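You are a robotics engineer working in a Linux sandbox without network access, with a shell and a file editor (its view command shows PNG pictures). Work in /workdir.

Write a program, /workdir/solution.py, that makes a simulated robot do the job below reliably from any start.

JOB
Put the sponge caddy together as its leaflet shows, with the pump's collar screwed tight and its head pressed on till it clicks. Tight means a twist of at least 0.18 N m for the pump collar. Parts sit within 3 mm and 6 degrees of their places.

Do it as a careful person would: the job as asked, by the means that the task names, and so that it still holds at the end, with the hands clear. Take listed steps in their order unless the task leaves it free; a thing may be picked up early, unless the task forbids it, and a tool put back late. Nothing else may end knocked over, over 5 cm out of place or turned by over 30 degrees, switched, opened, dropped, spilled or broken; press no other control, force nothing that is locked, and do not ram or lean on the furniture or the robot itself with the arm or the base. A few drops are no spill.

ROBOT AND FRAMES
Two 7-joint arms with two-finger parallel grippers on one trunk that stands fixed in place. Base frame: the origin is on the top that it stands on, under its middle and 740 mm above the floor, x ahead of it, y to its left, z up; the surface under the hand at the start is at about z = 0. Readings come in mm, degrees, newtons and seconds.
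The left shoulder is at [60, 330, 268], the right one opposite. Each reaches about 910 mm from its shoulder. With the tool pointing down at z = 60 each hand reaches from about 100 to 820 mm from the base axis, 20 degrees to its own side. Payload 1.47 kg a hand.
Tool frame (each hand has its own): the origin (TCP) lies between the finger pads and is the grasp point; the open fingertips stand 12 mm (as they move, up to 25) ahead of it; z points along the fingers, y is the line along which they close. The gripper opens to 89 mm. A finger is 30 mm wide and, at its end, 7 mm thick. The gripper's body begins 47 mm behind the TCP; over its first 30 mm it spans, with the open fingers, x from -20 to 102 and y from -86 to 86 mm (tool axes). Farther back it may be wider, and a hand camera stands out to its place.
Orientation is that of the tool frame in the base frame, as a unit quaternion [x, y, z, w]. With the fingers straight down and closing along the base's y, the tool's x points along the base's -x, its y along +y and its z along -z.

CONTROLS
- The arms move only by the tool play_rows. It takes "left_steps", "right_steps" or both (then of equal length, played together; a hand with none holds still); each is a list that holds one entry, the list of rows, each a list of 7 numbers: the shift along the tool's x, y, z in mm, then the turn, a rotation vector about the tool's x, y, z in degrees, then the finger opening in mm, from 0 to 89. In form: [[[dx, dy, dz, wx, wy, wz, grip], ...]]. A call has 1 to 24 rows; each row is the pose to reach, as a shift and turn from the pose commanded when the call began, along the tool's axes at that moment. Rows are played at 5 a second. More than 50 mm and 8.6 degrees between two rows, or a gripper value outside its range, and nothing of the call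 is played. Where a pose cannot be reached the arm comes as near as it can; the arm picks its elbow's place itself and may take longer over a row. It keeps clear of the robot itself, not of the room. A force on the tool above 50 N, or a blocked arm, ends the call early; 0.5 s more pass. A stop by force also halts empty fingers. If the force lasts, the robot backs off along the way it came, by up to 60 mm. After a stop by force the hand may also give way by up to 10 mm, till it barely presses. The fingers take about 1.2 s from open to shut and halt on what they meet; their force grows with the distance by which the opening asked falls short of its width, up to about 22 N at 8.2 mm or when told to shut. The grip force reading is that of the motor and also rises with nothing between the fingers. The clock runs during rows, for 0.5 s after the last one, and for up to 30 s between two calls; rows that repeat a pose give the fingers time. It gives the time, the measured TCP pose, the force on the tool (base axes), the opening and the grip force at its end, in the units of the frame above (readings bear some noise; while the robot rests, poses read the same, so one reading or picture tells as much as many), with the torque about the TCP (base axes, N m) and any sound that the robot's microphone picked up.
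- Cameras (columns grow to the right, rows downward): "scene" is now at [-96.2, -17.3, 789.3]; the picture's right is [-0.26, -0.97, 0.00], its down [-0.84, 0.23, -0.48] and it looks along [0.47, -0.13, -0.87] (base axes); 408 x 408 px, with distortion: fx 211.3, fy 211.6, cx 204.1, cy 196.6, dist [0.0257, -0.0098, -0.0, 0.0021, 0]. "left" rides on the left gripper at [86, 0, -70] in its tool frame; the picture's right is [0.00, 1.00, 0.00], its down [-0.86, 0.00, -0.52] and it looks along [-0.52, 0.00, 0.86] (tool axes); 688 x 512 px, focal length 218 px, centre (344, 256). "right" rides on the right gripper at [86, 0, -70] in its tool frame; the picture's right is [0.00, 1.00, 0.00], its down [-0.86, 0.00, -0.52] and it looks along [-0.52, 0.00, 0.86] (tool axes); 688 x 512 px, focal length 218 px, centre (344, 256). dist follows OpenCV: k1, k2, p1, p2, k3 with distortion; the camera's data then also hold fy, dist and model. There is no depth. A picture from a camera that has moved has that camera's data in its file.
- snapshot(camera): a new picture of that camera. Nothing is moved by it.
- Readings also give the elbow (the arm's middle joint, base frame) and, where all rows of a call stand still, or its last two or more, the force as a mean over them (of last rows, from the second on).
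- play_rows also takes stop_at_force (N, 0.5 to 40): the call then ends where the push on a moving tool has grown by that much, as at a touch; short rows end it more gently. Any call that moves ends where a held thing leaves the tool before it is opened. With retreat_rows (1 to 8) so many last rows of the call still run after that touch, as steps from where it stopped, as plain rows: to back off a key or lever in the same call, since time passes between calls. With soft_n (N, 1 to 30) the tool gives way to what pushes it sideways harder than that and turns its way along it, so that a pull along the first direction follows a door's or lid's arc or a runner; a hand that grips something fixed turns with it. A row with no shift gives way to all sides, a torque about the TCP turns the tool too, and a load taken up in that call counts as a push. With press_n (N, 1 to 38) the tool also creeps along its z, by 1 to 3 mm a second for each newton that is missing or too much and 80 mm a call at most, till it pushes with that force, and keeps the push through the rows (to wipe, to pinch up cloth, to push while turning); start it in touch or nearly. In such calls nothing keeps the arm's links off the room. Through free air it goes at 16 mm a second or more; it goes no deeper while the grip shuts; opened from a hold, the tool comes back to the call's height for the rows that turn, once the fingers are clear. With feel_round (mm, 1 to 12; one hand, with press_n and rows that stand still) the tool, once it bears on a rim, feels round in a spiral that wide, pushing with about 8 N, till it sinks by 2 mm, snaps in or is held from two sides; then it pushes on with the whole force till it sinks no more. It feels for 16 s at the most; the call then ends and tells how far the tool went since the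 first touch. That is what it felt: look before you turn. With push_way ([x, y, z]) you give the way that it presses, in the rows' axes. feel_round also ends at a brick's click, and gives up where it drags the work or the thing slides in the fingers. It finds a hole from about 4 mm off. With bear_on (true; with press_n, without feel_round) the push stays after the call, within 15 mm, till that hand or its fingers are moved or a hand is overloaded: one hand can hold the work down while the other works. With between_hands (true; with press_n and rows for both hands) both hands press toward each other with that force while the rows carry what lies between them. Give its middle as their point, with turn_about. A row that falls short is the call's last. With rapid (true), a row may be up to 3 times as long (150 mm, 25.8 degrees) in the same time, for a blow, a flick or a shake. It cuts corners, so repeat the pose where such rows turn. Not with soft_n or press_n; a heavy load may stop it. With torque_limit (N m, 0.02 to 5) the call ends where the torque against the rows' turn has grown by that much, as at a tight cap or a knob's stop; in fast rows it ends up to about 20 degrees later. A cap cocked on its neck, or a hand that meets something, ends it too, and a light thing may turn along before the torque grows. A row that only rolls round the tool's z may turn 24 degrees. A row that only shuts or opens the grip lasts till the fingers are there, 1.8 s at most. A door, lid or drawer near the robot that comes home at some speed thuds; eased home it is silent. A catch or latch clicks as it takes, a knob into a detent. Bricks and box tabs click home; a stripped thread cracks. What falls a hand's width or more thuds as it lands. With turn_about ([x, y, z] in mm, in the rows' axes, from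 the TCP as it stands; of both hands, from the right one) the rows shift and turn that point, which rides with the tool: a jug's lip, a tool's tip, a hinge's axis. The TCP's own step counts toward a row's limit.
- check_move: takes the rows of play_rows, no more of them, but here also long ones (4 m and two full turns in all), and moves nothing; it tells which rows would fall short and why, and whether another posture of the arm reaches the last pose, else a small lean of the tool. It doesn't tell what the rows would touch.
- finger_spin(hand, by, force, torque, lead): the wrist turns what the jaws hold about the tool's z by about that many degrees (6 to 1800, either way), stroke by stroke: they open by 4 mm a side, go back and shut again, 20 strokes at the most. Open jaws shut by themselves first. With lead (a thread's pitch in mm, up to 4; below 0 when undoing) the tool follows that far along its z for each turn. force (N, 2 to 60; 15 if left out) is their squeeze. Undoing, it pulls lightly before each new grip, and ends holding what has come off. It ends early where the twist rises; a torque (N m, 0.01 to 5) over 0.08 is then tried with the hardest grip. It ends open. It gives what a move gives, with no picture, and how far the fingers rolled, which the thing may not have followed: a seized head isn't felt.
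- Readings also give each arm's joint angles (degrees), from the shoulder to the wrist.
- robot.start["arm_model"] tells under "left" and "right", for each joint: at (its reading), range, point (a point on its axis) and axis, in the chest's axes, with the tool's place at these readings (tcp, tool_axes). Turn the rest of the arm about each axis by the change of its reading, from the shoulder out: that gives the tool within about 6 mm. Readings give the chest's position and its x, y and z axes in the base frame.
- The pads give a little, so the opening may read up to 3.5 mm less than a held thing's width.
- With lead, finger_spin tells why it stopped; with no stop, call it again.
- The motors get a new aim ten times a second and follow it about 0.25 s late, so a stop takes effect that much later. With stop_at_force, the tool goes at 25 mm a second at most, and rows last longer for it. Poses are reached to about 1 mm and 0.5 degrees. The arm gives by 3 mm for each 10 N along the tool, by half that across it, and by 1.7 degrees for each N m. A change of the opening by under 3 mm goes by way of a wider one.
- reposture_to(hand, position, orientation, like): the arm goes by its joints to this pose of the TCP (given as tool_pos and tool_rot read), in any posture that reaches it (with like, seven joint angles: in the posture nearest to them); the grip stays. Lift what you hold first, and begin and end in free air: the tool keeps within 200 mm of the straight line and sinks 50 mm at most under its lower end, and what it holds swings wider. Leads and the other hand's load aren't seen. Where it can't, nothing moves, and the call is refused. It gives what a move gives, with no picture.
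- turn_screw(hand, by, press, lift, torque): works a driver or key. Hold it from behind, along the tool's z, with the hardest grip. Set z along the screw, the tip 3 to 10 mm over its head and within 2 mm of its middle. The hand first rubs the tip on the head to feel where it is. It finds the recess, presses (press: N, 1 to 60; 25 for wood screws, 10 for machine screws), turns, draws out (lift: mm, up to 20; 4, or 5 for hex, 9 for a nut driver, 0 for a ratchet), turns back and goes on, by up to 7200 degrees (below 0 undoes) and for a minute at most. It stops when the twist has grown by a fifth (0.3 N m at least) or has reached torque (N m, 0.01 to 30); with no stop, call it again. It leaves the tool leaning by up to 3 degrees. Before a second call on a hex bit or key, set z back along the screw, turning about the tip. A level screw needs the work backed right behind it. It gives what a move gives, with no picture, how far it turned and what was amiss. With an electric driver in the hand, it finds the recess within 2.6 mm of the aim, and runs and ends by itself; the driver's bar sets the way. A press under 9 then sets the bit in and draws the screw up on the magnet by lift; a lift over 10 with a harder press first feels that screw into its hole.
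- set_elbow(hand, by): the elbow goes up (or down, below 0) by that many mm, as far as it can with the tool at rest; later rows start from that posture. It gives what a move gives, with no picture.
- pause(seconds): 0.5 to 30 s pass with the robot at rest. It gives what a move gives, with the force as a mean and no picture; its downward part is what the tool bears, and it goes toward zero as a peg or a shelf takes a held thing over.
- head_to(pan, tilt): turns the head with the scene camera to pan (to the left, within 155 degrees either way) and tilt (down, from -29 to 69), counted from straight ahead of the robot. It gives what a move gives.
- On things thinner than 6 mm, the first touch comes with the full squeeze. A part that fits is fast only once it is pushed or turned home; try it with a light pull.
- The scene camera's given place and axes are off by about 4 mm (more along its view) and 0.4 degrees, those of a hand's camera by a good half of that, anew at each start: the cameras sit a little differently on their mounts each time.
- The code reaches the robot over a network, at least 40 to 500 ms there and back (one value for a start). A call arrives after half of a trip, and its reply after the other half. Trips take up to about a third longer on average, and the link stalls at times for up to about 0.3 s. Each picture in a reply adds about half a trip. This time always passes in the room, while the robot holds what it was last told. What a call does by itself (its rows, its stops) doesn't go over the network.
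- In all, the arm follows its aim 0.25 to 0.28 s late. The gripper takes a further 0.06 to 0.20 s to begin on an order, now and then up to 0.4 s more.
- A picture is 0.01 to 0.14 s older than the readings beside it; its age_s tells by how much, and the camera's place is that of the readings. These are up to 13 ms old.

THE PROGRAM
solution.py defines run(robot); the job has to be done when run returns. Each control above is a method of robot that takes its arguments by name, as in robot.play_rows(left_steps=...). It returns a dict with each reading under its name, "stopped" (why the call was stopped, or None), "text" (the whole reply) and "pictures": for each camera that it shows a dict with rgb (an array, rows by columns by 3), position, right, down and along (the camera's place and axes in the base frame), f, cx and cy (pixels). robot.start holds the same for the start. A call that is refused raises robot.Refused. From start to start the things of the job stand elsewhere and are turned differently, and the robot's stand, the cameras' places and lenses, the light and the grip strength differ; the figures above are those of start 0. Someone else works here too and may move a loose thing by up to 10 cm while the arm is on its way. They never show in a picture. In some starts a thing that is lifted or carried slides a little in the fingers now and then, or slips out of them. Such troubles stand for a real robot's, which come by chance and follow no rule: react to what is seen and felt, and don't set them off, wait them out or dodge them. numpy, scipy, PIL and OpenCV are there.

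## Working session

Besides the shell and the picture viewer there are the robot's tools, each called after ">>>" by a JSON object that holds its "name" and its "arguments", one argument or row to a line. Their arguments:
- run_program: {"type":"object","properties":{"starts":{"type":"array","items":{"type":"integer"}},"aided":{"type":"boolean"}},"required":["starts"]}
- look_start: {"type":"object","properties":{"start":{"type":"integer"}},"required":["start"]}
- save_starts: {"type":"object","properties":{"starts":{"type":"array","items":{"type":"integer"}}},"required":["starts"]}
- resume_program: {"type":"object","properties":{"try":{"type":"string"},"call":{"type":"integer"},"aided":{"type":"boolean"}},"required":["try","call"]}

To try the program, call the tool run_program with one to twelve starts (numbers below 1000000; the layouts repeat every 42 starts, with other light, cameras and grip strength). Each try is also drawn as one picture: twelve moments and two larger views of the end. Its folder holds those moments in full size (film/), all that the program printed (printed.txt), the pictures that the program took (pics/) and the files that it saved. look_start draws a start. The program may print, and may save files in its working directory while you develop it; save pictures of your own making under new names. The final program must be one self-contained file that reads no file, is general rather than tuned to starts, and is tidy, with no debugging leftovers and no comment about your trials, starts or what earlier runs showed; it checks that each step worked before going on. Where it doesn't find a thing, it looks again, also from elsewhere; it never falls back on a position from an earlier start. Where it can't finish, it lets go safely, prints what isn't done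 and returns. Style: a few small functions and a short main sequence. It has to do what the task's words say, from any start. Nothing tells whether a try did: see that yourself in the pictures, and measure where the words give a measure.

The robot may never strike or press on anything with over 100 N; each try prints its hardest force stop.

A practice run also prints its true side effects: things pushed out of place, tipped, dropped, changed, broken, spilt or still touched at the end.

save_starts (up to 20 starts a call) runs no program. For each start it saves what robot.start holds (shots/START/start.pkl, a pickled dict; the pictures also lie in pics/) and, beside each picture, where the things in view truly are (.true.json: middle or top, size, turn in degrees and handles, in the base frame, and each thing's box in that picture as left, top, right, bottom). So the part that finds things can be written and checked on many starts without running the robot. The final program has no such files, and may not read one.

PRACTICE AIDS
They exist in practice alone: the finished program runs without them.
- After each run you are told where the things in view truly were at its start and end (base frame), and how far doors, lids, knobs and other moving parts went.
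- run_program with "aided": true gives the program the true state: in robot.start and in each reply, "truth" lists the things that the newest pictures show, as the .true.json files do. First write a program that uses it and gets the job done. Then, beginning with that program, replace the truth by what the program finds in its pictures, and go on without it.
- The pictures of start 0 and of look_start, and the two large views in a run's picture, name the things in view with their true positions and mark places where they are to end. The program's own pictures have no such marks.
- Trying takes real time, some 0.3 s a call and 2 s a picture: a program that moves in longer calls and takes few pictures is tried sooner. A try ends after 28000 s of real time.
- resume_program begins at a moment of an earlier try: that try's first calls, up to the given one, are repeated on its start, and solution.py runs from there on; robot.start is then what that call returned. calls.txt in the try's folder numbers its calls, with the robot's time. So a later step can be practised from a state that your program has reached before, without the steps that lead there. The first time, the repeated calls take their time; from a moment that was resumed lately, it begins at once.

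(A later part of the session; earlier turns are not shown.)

View /workdir/dev/pl0.png

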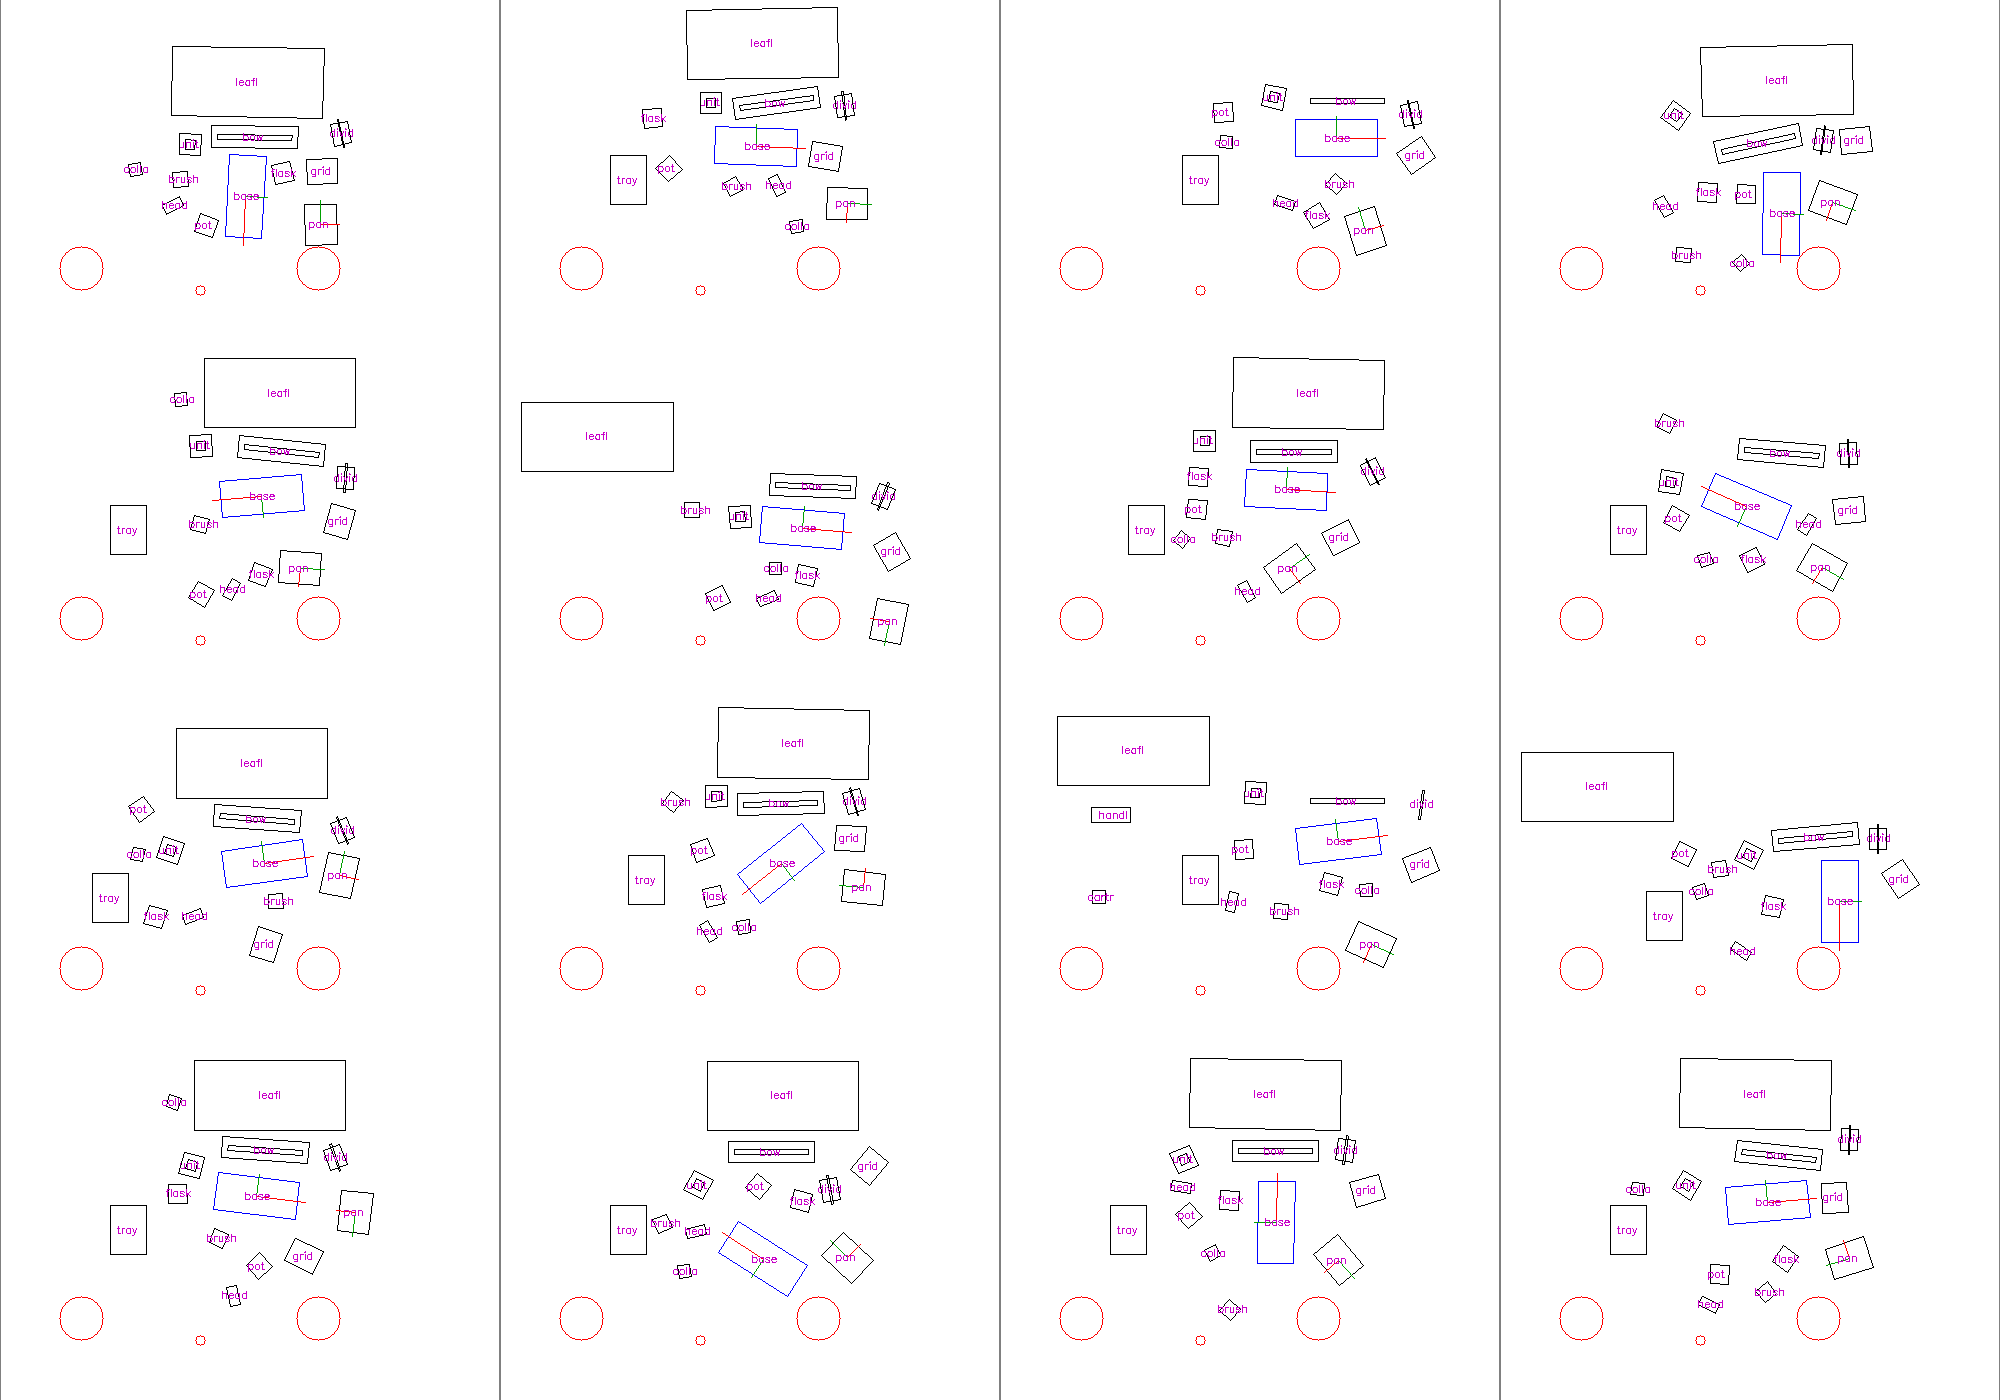

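View /workdir/dev/pl1.png

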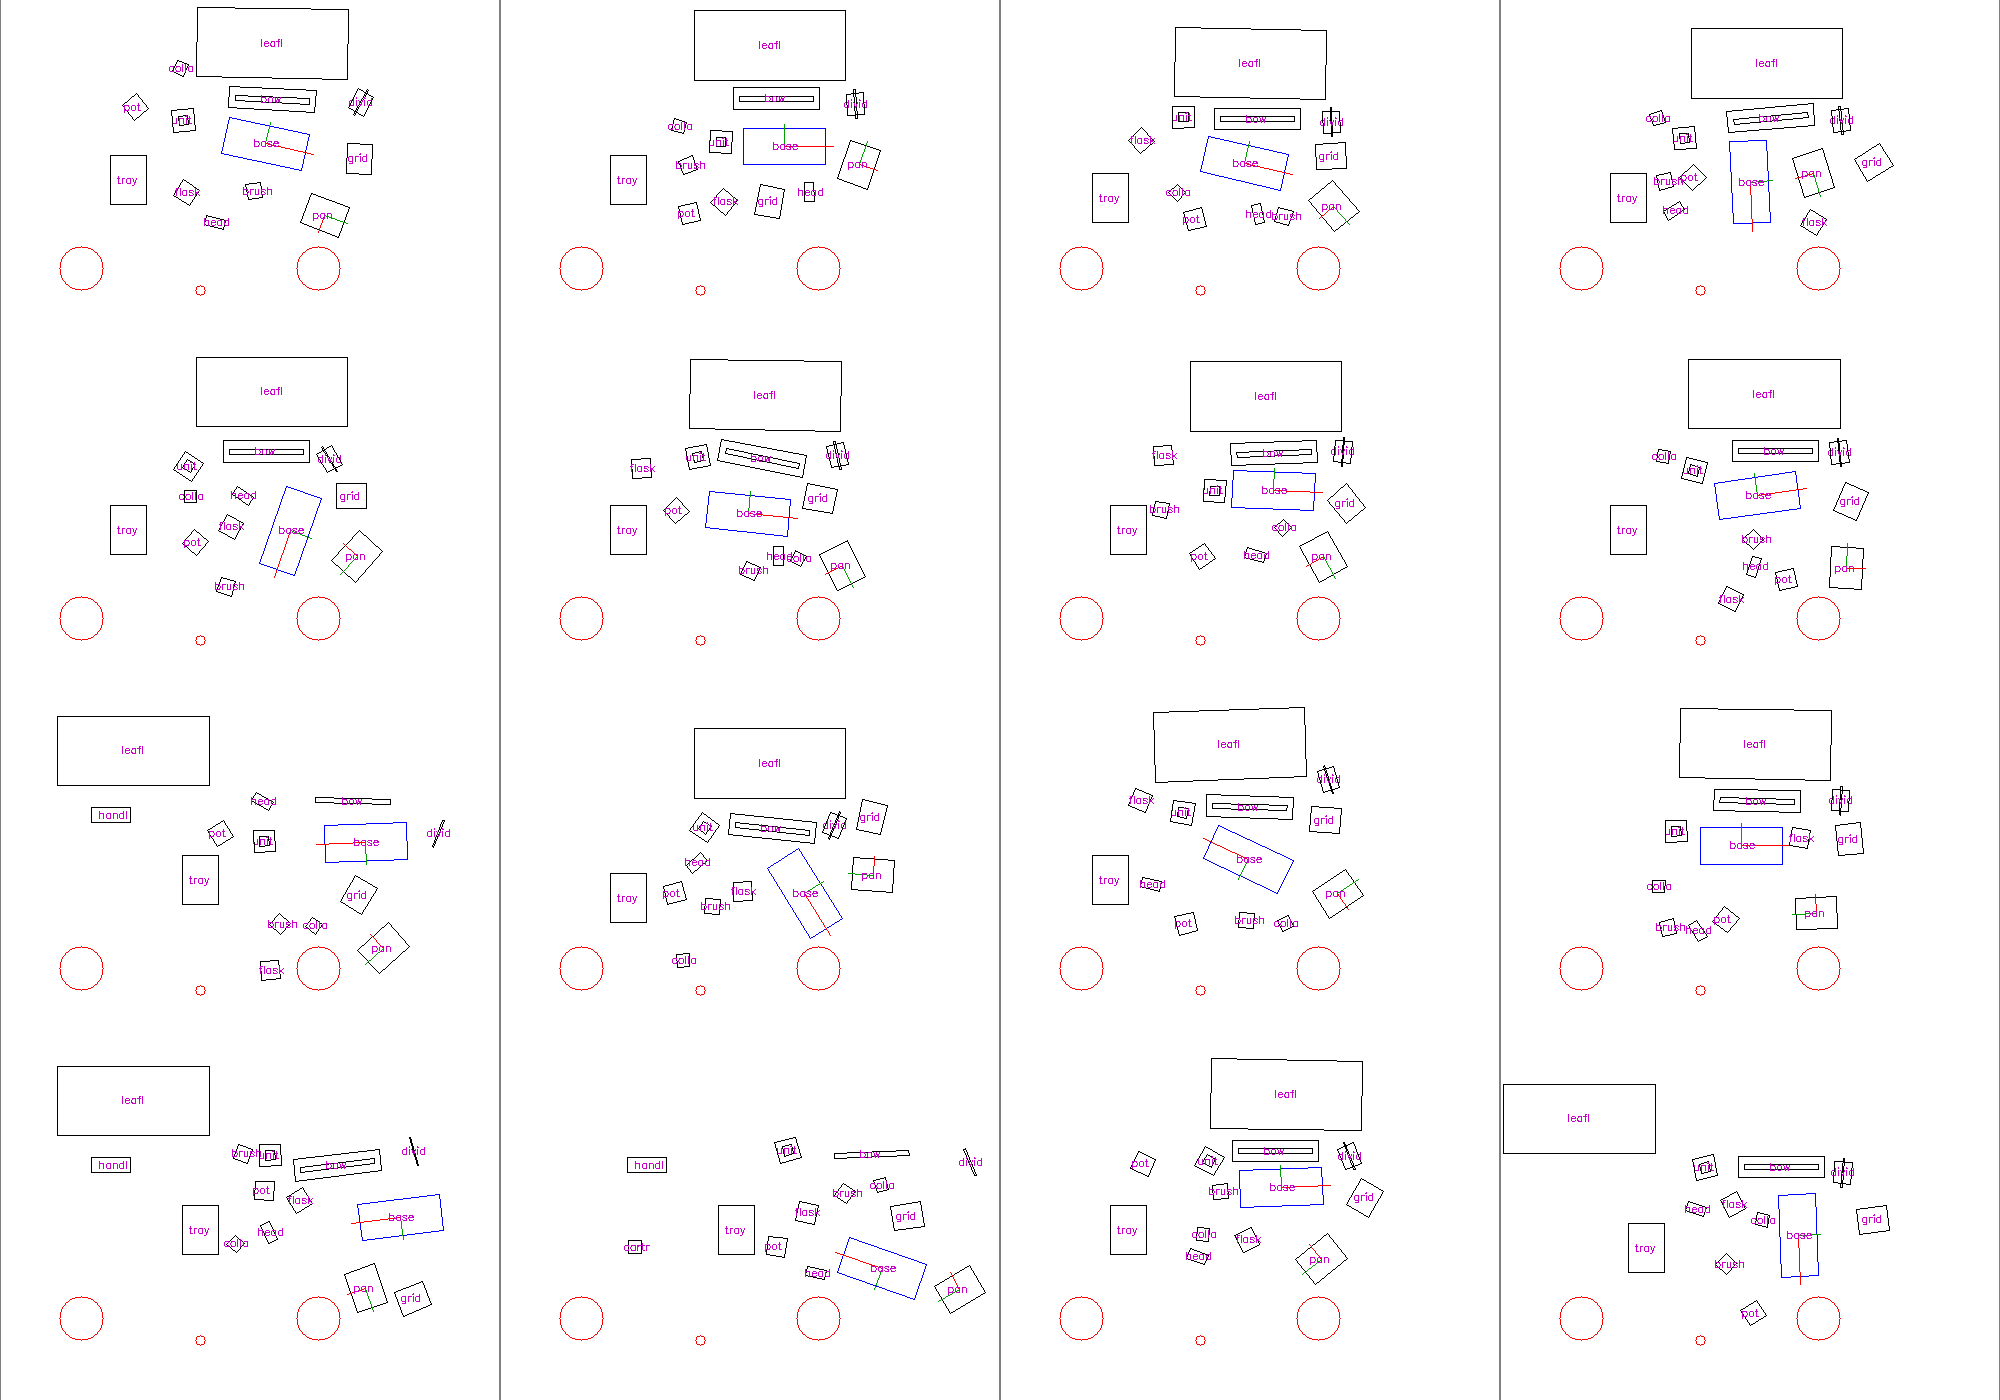

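View /workdir/dev/pl2.png

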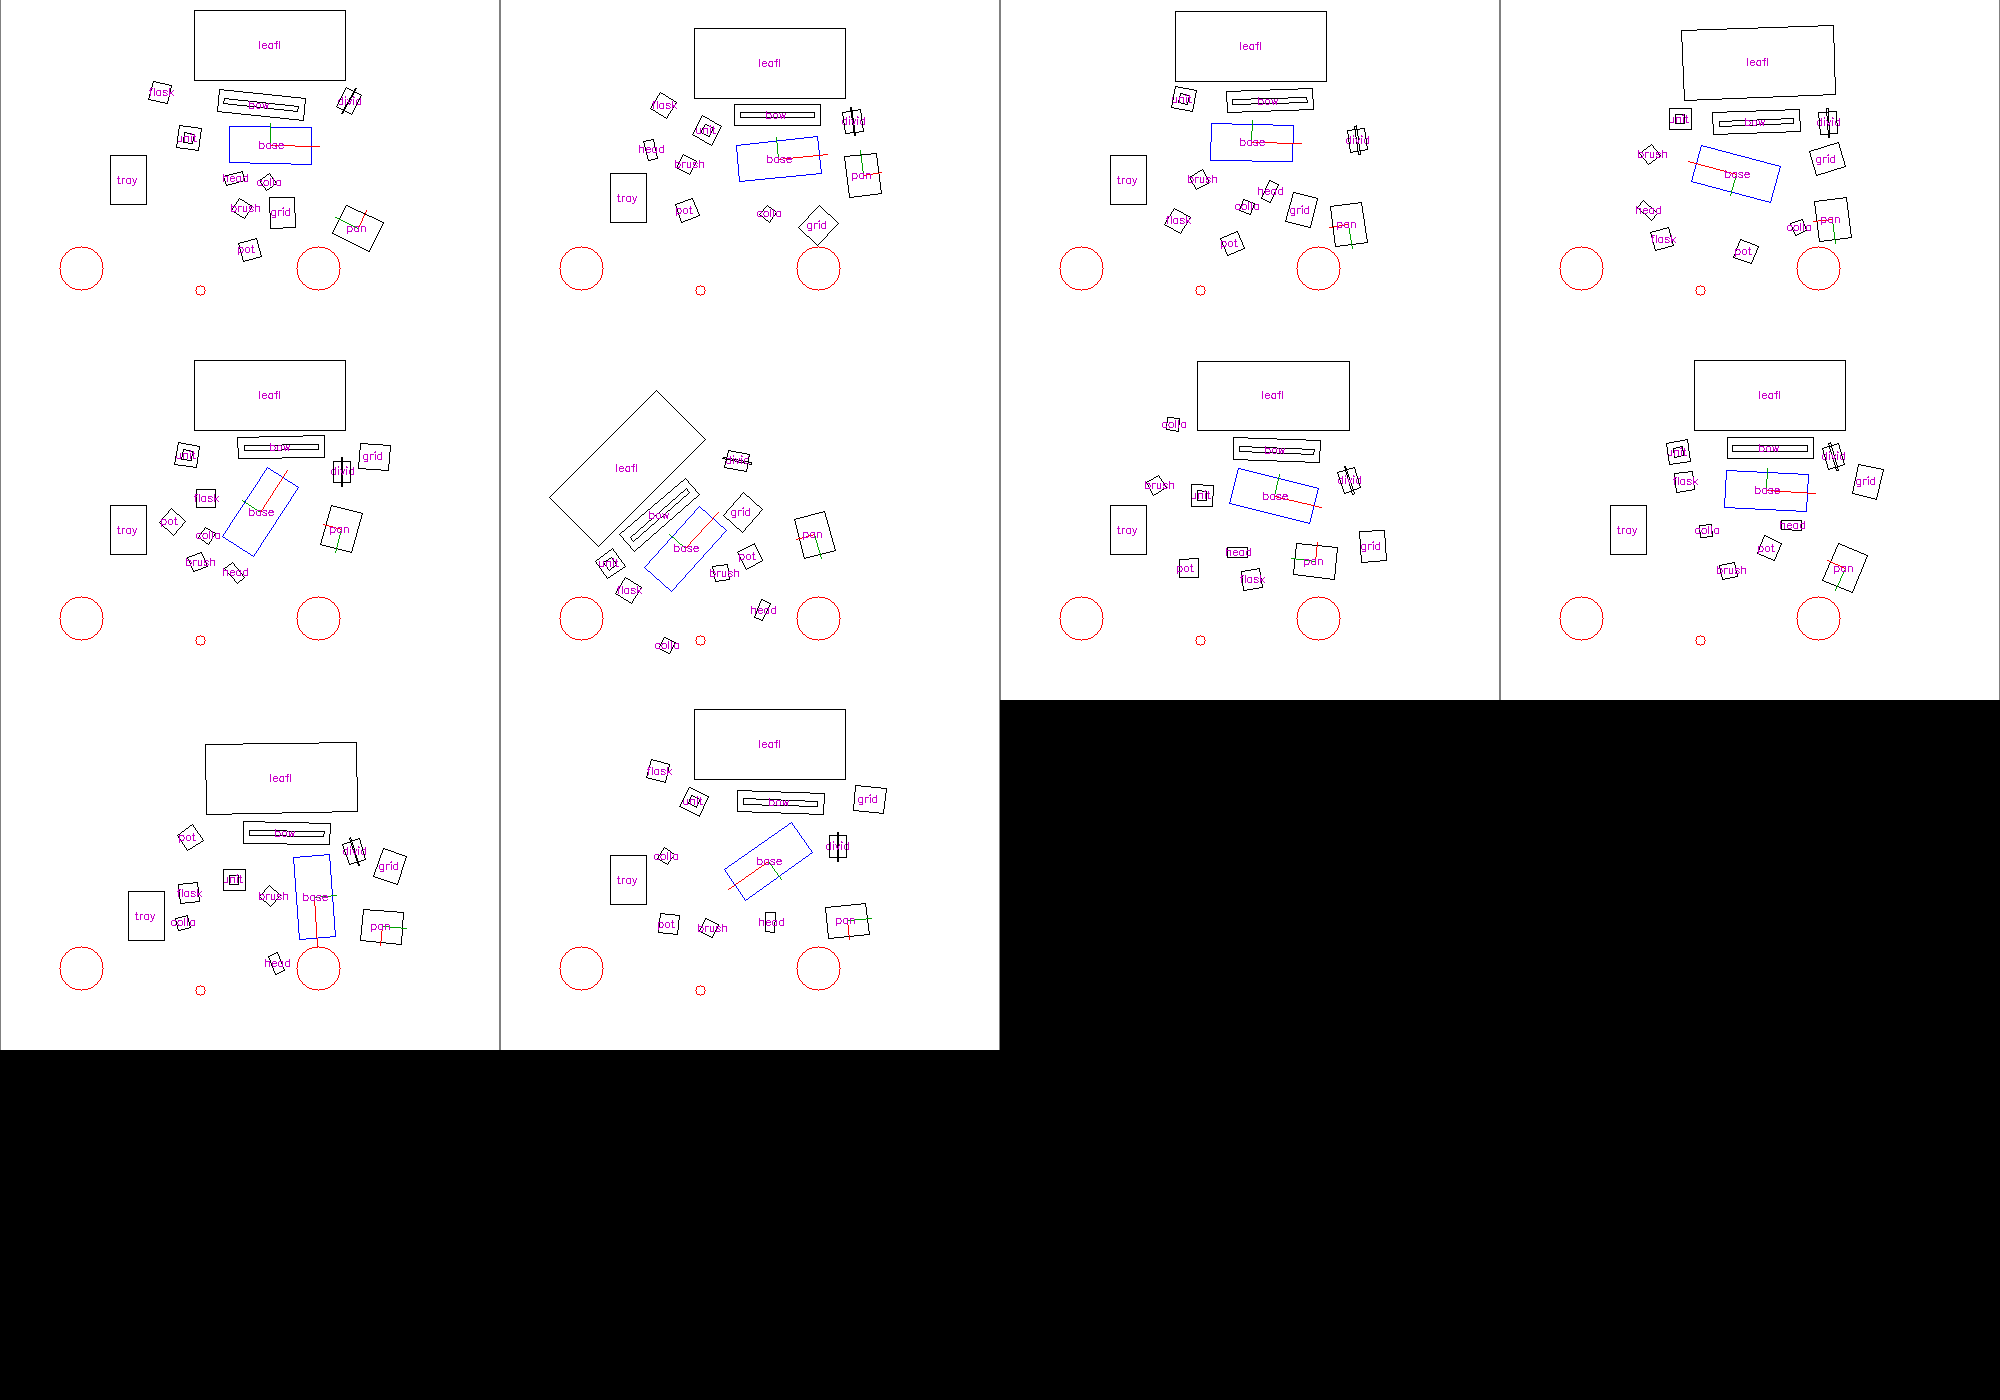

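```bash
cd /workdir; cat > dev/lib0.py <<'E'
import numpy as np, pickle
from scipy.spatial.transform import Rotation as Rot, Slerp
def down(yaw=0., pitch=0.):
    """tool pointing down; camera side (tool x) points along yaw (deg); pitch tilts fingers away from the camera side"""
    R=Rot.from_euler('z',yaw,degrees=True).as_matrix()@np.diag([1.,-1,-1])
    return R@Rot.from_euler('y',-pitch,degrees=True).as_matrix()
class Arm:
    def __init__(s,robot,name):
        s.r=robot;s.n=name;s.last=robot.start;s.sync();s.g=s.last[name+'_gripper_width']
        s.g=min(89,s.g)
    def meas(s): return np.array(s.last[s.n+'_tool_pos']),Rot.from_quat(s.last[s.n+'_tool_rot']).as_matrix()
    def sync(s): s.p,s.R=s.meas()
    def rows(s,poses,**kw):
        rows=[]
        for p,R,g in poses:
            rows.append([*(s.R.T@(p-s.p)),*Rot.from_matrix(s.R.T@R).as_rotvec(degrees=True),g])
        rows=[[float(x) for x in r] for r in rows]
        s.last=s.r.play_rows(**{s.n+'_steps':[rows]},**kw)
        s.p,s.R,s.g=poses[-1]
        if s.last['stopped'] or kw: s.sync()
        return s.last
    def go(s,p=None,R=None,g=None,step=40,ang=8,hold=0,**kw):
        p=s.p if p is None else np.array(p,float);R=s.R if R is None else R;g=s.g if g is None else g
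        w=Rot.from_matrix(s.R.T@R).as_rotvec()
        n=int(max(1,np.ceil(np.linalg.norm(p-s.p)/step),np.ceil(np.degrees(np.linalg.norm(w))/ang)))
        poses=[(s.p+(p-s.p)*k/n,s.R@Rot.from_rotvec(w*k/n).as_matrix(),g) for k in range(1,n+1)]+[(p,R,g)]*hold
        while poses:
            r=s.rows(poses[:18],**kw);poses=poses[18:]
            if r['stopped']: print('STOP',r['stopped']);break
        return r
    def show(s,tag=''):
        r=s.last;n=s.n
        print(tag,n,'t',r['time_s'],'p',r[n+'_tool_pos'],'err',np.round(s.meas()[0]-s.p,1),'F',r[n+'_contact_force'],'T',r[n+'_wrist_torque'],'w',r[n+'_gripper_width'],r[n+'_gripper_force'],'q',r[n+'_joint angles'])
E
cat > dev/p1.py <<'E'
def run(robot):
    print([k for k in dir(robot) if not k.startswith('_')])
    L=Arm(robot,'left');Rr=Arm(robot,'right')
    r=Rr.go([320,-450,380]);print(r['text']);print(r.keys(), r['pictures'].keys())
    R=down(180,35)
    L.go([400,-5,345],R);L.show()
    for z,x in[(290,500),(230,480),(170,450)]:
        for y in ([-5,-133,-260] if z!=230 else [-260,-133,-5]):
            if z==170: 
                z2=190;x2=460
            else: z2,x2=z,x
            L.go([x2+20,y,z2],R);L.show()
            r=robot.snapshot(camera='left')
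    print(r['text']);print(r.keys())
E
cat dev/lib0.py dev/p1.py > solution.py
```

```text
(no output)
```

>>> {"name": "run_program", "arguments": {
  "starts": [0],
  "aided": true
}}

```text
start 0: the program ran to its end; ended at 22 s after 20 calls; force stops 1, the hardest at 55 N; side effects: none; picture: runs/004_start0/film.png
truly, at the start (base frame, mm): caddy base middle [260.0, -127.0, 27.0], turned 177.0 degrees; drip pan middle [181.0, -336.0, 11.0], turned -89.0 degrees; drain grid middle [330.0, -340.0, 16.0], turned -88.0 degrees; sponge divider middle [434.0, -392.0, 30.0], turned -78.0 degrees; soap flask middle [325.0, -230.0, 56.0], turned -167.0 degrees; pump unit middle [404.0, 27.0, 76.0], turned -92.0 degrees; brush pot middle [178.0, -18.0, 24.0], turned -110.0 degrees; knob brush middle [307.0, 54.0, 40.0], turned 92.0 degrees; rail bow middle [424.0, -152.0, 75.0], turned -91.0 degrees; pump collar middle [334.0, 179.0, 10.0], turned -82.0 degrees; pump head middle [235.0, 75.0, 11.0], turned 117.0 degrees; slotted block middle [434.0, -392.0, 11.0], turned -78.0 degrees; turned pump stand middle [404.0, 27.0, 50.0], turned -92.0 degrees; leaflet middle [577.0, -133.0, 133.0], turned -91.0 degrees; long drilled block middle [425.0, -152.0, 17.0], turned -91.0 degrees
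truly, at the end (base frame, mm): caddy base middle [260.0, -127.0, 27.0], turned 177.0 degrees; drip pan middle [181.0, -336.0, 11.0], turned -89.0 degrees; drain grid middle [330.0, -340.0, 16.0], turned -88.0 degrees; sponge divider middle [434.0, -392.0, 30.0], turned -78.0 degrees; soap flask middle [325.0, -230.0, 56.0], turned -167.0 degrees; pump unit middle [404.0, 27.0, 76.0], turned -92.0 degrees; brush pot middle [178.0, -18.0, 24.0], turned -110.0 degrees; knob brush middle [307.0, 54.0, 40.0], turned 92.0 degrees; rail bow middle [424.0, -152.0, 75.0], turned -91.0 degrees; pump collar middle [334.0, 179.0, 10.0], turned -82.0 degrees; pump head middle [235.0, 75.0, 11.0], turned 117.0 degrees; leaflet middle [577.0, -133.0, 133.0], turned -91.0 degrees; long drilled block middle [425.0, -152.0, 17.0], turned -91.0 degrees; slotted block middle [434.0, -392.0, 11.0], turned -78.0 degrees; turned pump stand middle [404.0, 27.0, 50.0], turned -92.0 degrees
 position: [0.0, 0.0, 268.0]
chest axes: [[1.0, 0.0, 0.0], [0.0, 1.0, 0.0], [0.0, 0.0, 1.0]]
head pan, tilt: [-15.2, 61.0]
stops so far: 1, the hardest at 55 N
stopped in row 4 (right hand): the force on the tool passed its limit at 55 N (the readings are from after the stop); the commanded pose is now the measured one
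dict_keys(['stopped', 'text', 'time_s', 'left_tool_pos', 'left_tool_rot', 'left_contact_force', 'left_wrist_torque', 'left_gripper_width', 'left_gripper_force', 'left_joint angles', 'left_elbow', 'right_tool_pos', 'right_tool_rot', 'right_contact_force', 'right_wrist_torque', 'right_gripper_width', 'right_gripper_force', 'right_joint angles', 'right_elbow', "right joints allow a turn about the tool's z of", 'chest position', 'chest axes', 'head pan, tilt', 'stops so far', 'stopped in row 4 (right hand)', 'truth', 'pictures']) dict_keys([])
 left t 3.5 p [400.9, -6.5, 341.8] err [ 0.9 -1.5 -3.2] F [-0.6, 0.5, -0.9] T [0.06, 0.02, 0.03] w 88.7 0.1 q [28.3, -17.9, 23.9, 125.1, -25.7, 51.7, -114.8]
 left t 5.1 p [520.4, -5.1, 289.4] err [ 0.4 -0.1 -0.6] F [-0.7, 0.1, 0.8] T [0.02, -0.01, 0.0] w 88.7 0.1 q [22.3, 0.6, 20.0, 116.5, -35.8, 41.4, -114.9]
 left t 7.1 p [519.7, -133.6, 290.1] err [-0.3 -0.6  0.1] F [0.4, 0.0, 0.0] T [-0.02, -0.01, 0.0] w 88.7 0.1 q [33.1, 20.6, 24.0, 91.0, -44.8, 56.2, -104.4]
 left t 9.8 p [521.1, -261.5, 290.4] err [ 1.1 -1.5  0.4] F [0.7, 0.0, 1.0] T [0.0, -0.01, 0.02] w 88.7 0.1 q [51.2, 49.2, 21.8, 46.0, -49.4, 74.3, -107.8]
 left t 12.1 p [500.8, -260.9, 228.7] err [ 0.8 -0.9 -1.3] F [0.0, 0.7, 0.0] T [0.02, -0.03, 0.01] w 88.7 0.0 q [49.4, 45.3, 21.3, 62.0, -51.2, 65.7, -98.9]
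 left t 13.9 p [499.3, -132.6, 229.5] err [-0.7  0.4 -0.5] F [0.6, 0.4, -0.8] T [0.0, -0.02, 0.03] w 88.7 0.0 q [34.5, 20.7, 22.4, 100.0, -49.4, 49.3, -96.3]
 left t 15.8 p [500.9, -3.9, 231.6] err [0.9 1.1 1.6] F [0.0, -0.7, 0.5] T [0.0, 0.0, -0.01] w 88.7 0.1 q [23.3, 1.7, 19.4, 124.1, -43.6, 34.9, -105.2]
 left t 17.3 p [481.3, -6.0, 192.2] err [ 1.3 -1.   2.2] F [-0.4, -0.7, 0.8] T [0.0, -0.01, -0.01] w 88.7 0.0 q [24.3, 3.4, 19.7, 128.1, -50.9, 32.1, -96.1]
 left t 19.2 p [479.8, -133.0, 191.1] err [-0.2  0.   1.1] F [0.0, 0.1, 0.2] T [0.03, -0.02, -0.02] w 88.7 0.1 q [34.4, 21.9, 23.6, 104.2, -53.9, 47.3, -89.7]
 left t 21.3 p [479.4, -258.7, 191.5] err [-0.6  1.3  1.5] F [-0.8, 0.1, 0.1] T [0.03, -0.06, 0.0] w 88.7 0.0 q [48.1, 44.1, 23.1, 70.1, -54.6, 62.4, -92.6]
taken
dict_keys(['stopped', 'text', 'taken', 'truth', 'pictures'])
```

```bash
cd /workdir; ls runs/004_start0 runs/004_start0/*/; head -50 runs/004_start0/printed.txt | cut -c1-400; cat runs/004_start0/calls.txt | cut -c1-200 | head -8
```

```text
runs/004_start0:
calls.txt
film
film.png
pics
printed.txt
solution.py

runs/004_start0/film/:
00_0s.png
01_0s.png
02_5s.png
03_5s.png
04_5s.png
05_12s.png
06_12s.png
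07_17s.png
08_17s.png
09_17s.png
10_22s.png
11_22s.png

runs/004_start0/pics/:
000_left.json
000_left.png
000_right.json
000_right.png
000_scene.json
000_scene.png
005_left.json
005_left.png
007_left.json
007_left.png
009_left.json
009_left.png
012_left.json
012_left.png
014_left.json
014_left.png
016_left.json
016_left.png
019_left.json
019_left.png
021_left.json
021_left.png
023_left.json
023_left.png
['Refused', 'start']
STOP stopped in row 4 (right hand): the force on the tool passed its limit at 55 N (the readings are from after the stop); the commanded pose is now the measured one
time_s: 1.6
left_tool_pos: [462.7, -6.2, 344.6]
left_tool_rot: [0.0, 1.0, 0.0, 0.0]
left_contact_force: [0.1, -0.2, -0.3]
left_wrist_torque: [-0.01, 0.01, -0.03]
left_gripper_width: 88.7
left_gripper_force: 0.1
left_joint angles: [25.4, 9.8, 16.3, 86.2, -2.8, 84.3, -138.2]
left_elbow: [142.7, 274.0, 546.9]
right_tool_pos: [319.8, -415.8, 338.3]
right_tool_rot: [-0.005, 1.0, 0.001, -0.007]
right_contact_force: [0.7, 4.2, -1.3]
right_wrist_torque: [-0.13, 0.08, 0.14]
right_gripper_width: 81.7
right_gripper_force: 0.0
right_joint angles: [-60.3, -46.3, 26.5, 131.6, 18.4, 92.0, 138.5]
right_elbow: [-6.6, -163.5, 502.5]
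right joints allow a turn about the tool's z of: [110.0, -360.0]
chest position: [0.0, 0.0, 268.0]
chest axes: [[1.0, 0.0, 0.0], [0.0, 1.0, 0.0], [0.0, 0.0, 1.0]]
head pan, tilt: [-15.2, 61.0]
stops so far: 1, the hardest at 55 N
stopped in row 4 (right hand): the force on the tool passed its limit at 55 N (the readings are from after the stop); the commanded pose is now the measured one
dict_keys(['stopped', 'text', 'time_s', 'left_tool_pos', 'left_tool_rot', 'left_contact_force', 'left_wrist_torque', 'left_gripper_width', 'left_gripper_force', 'left_joint angles', 'left_elbow', 'right_tool_pos', 'right_tool_rot', 'right_contact_force', 'right_wrist_torque', 'right_gripper_width', 'right_gripper_force', 'right_joint angles', 'right_elbow', "right joints allow a turn about the too
 left t 3.5 p [400.9, -6.5, 341.8] err [ 0.9 -1.5 -3.2] F [-0.6, 0.5, -0.9] T [0.06, 0.02, 0.03] w 88.7 0.1 q [28.3, -17.9, 23.9, 125.1, -25.7, 51.7, -114.8]
 left t 5.1 p [520.4, -5.1, 289.4] err [ 0.4 -0.1 -0.6] F [-0.7, 0.1, 0.8] T [0.02, -0.01, 0.0] w 88.7 0.1 q [22.3, 0.6, 20.0, 116.5, -35.8, 41.4, -114.9]
 left t 7.1 p [519.7, -133.6, 290.1] err [-0.3 -0.6  0.1] F [0.4, 0.0, 0.0] T [-0.02, -0.01, 0.0] w 88.7 0.1 q [33.1, 20.6, 24.0, 91.0, -44.8, 56.2, -104.4]
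 left t 9.8 p [521.1, -261.5, 290.4] err [ 1.1 -1.5  0.4] F [0.7, 0.0, 1.0] T [0.0, -0.01, 0.02] w 88.7 0.1 q [51.2, 49.2, 21.8, 46.0, -49.4, 74.3, -107.8]
 left t 12.1 p [500.8, -260.9, 228.7] err [ 0.8 -0.9 -1.3] F [0.0, 0.7, 0.0] T [0.02, -0.03, 0.01] w 88.7 0.0 q [49.4, 45.3, 21.3, 62.0, -51.2, 65.7, -98.9]
 left t 13.9 p [499.3, -132.6, 229.5] err [-0.7  0.4 -0.5] F [0.6, 0.4, -0.8] T [0.0, -0.02, 0.03] w 88.7 0.0 q [34.5, 20.7, 22.4, 100.0, -49.4, 49.3, -96.3]
 left t 15.8 p [500.9, -3.9, 231.6] err [0.9 1.1 1.6] F [0.0, -0.7, 0.5] T [0.0, 0.0, -0.01] w 88.7 0.1 q [23.3, 1.7, 19.4, 124.1, -43.6, 34.9, -105.2]
 left t 17.3 p [481.3, -6.0, 192.2] err [ 1.3 -1.   2.2] F [-0.4, -0.7, 0.8] T [0.0, -0.01, -0.01] w 88.7 0.0 q [24.3, 3.4, 19.7, 128.1, -50.9, 32.1, -96.1]
 left t 19.2 p [479.8, -133.0, 191.1] err [-0.2  0.   1.1] F [0.0, 0.1, 0.2] T [0.03, -0.02, -0.02] w 88.7 0.1 q [34.4, 21.9, 23.6, 104.2, -53.9, 47.3, -89.7]
 left t 21.3 p [479.4, -258.7, 191.5] err [-0.6  1.3  1.5] F [-0.8, 0.1, 0.1] T [0.03, -0.06, 0.0] w 88.7 0.0 q [48.1, 44.1, 23.1, 70.1, -54.6, 62.4, -92.6]
taken
dict_keys(['stopped', 'text', 'taken', 'truth', 'pictures'])
1 1.6 s play_rows
2 3.5 s play_rows
3 5.1 s play_rows
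4 5.5 s snapshot
5 7.1 s play_rows
6 7.4 s snapshot
7 9.8 s play_rows
8 10.0 s snapshot
```

View /workdir/runs/004_start0/film.png

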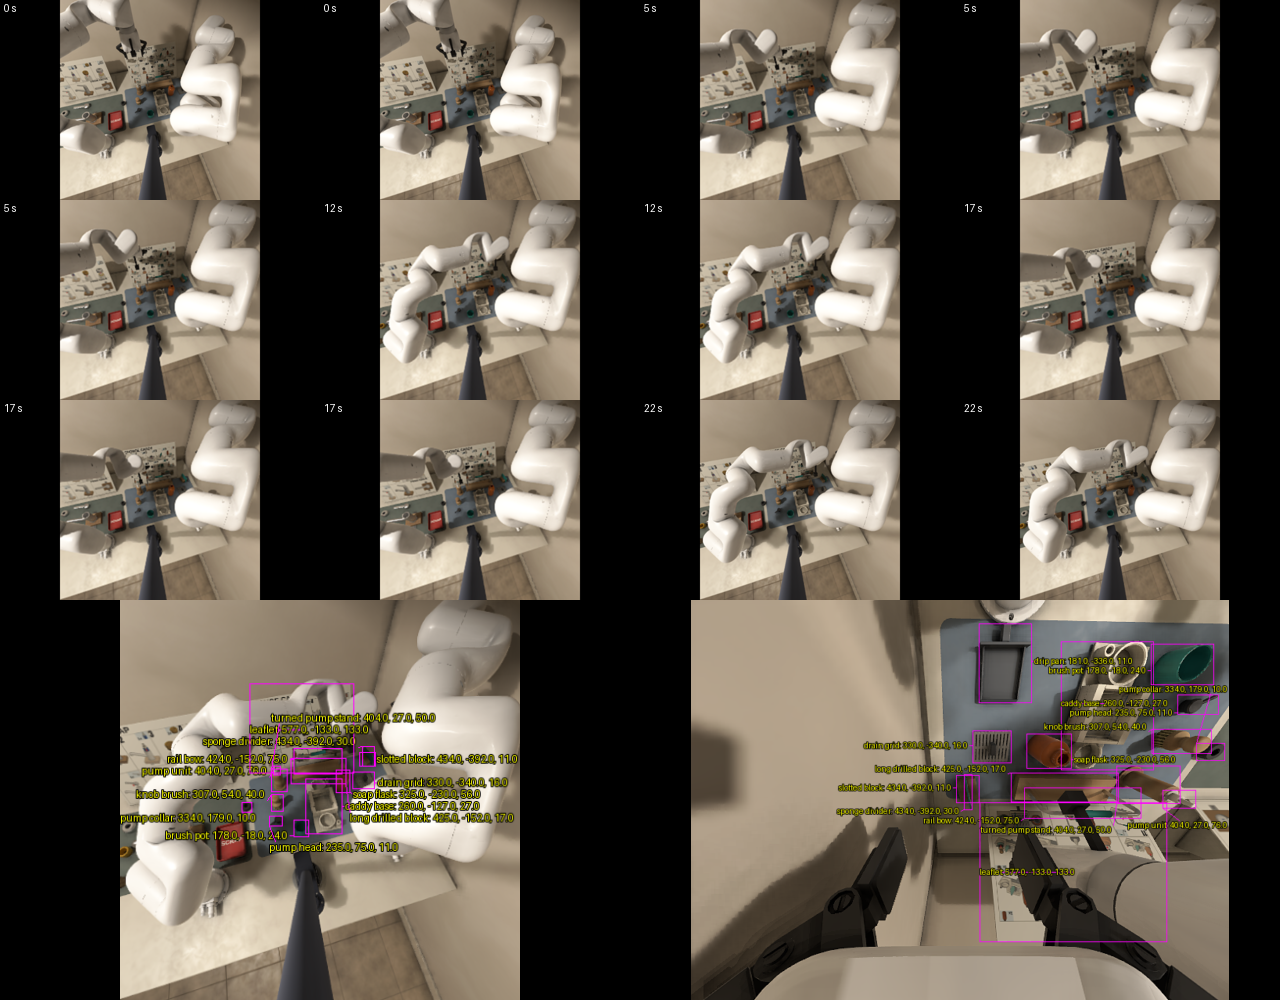

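```bash
cd /workdir/dev; cat > cam.py <<'E'
import json,cv2,numpy as np
def load(path):
    d=json.load(open(path+'.json'));d={k:(np.array(v) if isinstance(v,list) else v) for k,v in d.items()}
    d['rgb']=cv2.imread(path+'.png')[...,::-1].copy();return d
def proj(c,P):
    Q=np.asarray(P,float)-c['position'];z=Q@c['along']
    return np.stack([c['cx']+c['f']*(Q@c['right'])/z,c['cy']+c['f']*(Q@c['down'])/z],-1)
def warp(c,o,u,v,w,h):
    X,Y=np.meshgrid(np.arange(w),np.arange(h))
    p=proj(c,o+X[...,None]*u+Y[...,None]*v).astype(np.float32)
    return cv2.remap(c['rgb'],p[...,0],p[...,1],cv2.INTER_CUBIC)
def save(n,im): cv2.imwrite(n,im[...,::-1])
E
python3 -c "
from cam import *
l=[load('../runs/004_start0/pics/%03d_left'%i)['rgb'][::-1,::-1] for i in(5,7,9,16,14,12,19,21,23)]
save('a.png',np.vstack([np.hstack(l[i*3:i*3+3]) for i in range(3)]))"
```

```text
(no output)
```

View /workdir/dev/a.png

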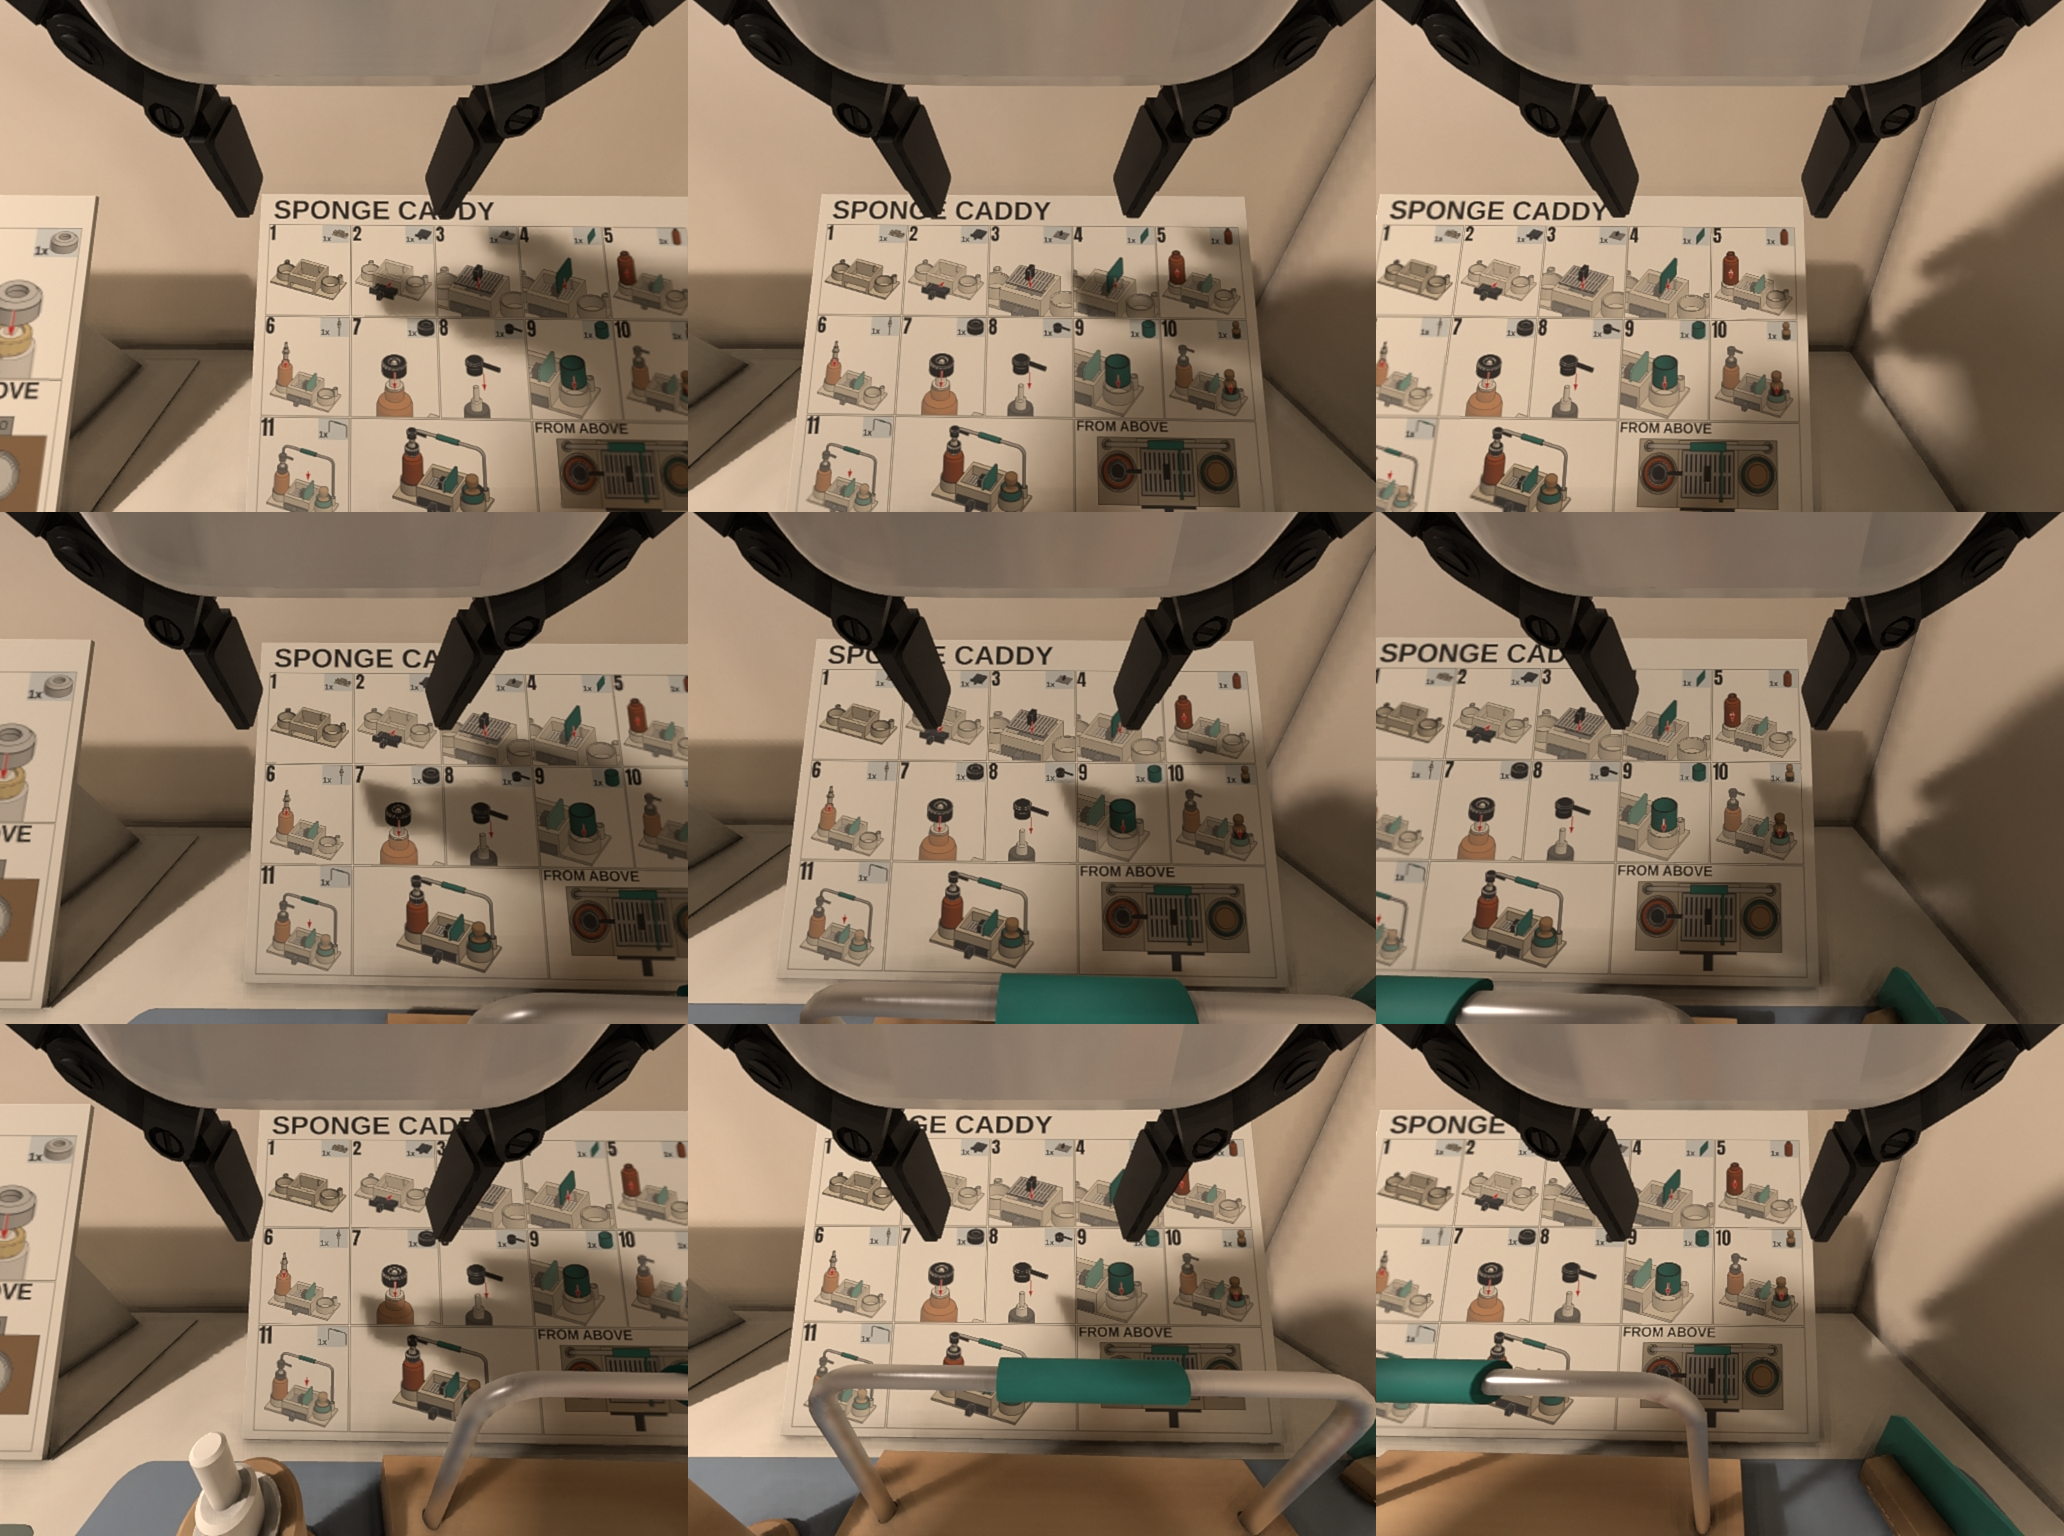

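```bash
cd /workdir; cat > dev/p1.py <<'E'
def run(robot):
    L=Arm(robot,'left');Rr=Arm(robot,'right')
    R=down(180,25)
    L.go([420,-5,345],R)
    # board: foot x=481, leaning
    n=np.array([-0.89,0,0.45]);u=np.array([0.45,0,0.89])
    for s,ys in[(205,[20,-80,-180,-280]),(135,[-280,-180,-80,20]),(75,[-100,-250])]:
        for y in ys:
            p=np.array([487,y,0])+u*(s+45)+n*38
            L.go(p,R,hold=1);L.show()
            r=robot.snapshot(camera='left')
E
cat dev/lib0.py dev/p1.py > solution.py; cd dev; python3 -c "
from cam import *
a=load('../runs/004_start0/pics/007_left');b=load('../runs/004_start0/pics/014_left')
def ray(c,u,v): 
    d=c['along']+c['right']*(u-c['cx'])/c['f']+c['down']*(v-c['cy'])/c['f'];return d/np.linalg.norm(d)
def tri(l):
    A=sum(np.eye(3)-np.outer(d,d) for o,d in l);return np.linalg.solve(A,sum((np.eye(3)-np.outer(d,d))@o for o,d in l))
a=load('../runs/004_start0/pics/016_left');b=load('../runs/004_start0/pics/014_left')
for (u1,v1),(u2,v2) in [((262,643),(817,641)),((243,983),(778,979))]:
    print(tri([(a['position'],ray(a,687-u1,1023-v1)),(b['position'],ray(b,687-(u2-688),1023-v2))]))
"
```

```text
[633.07301433  76.39834235 263.81784356]
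[485.3714116   81.56644129  -1.1279552 ]
```

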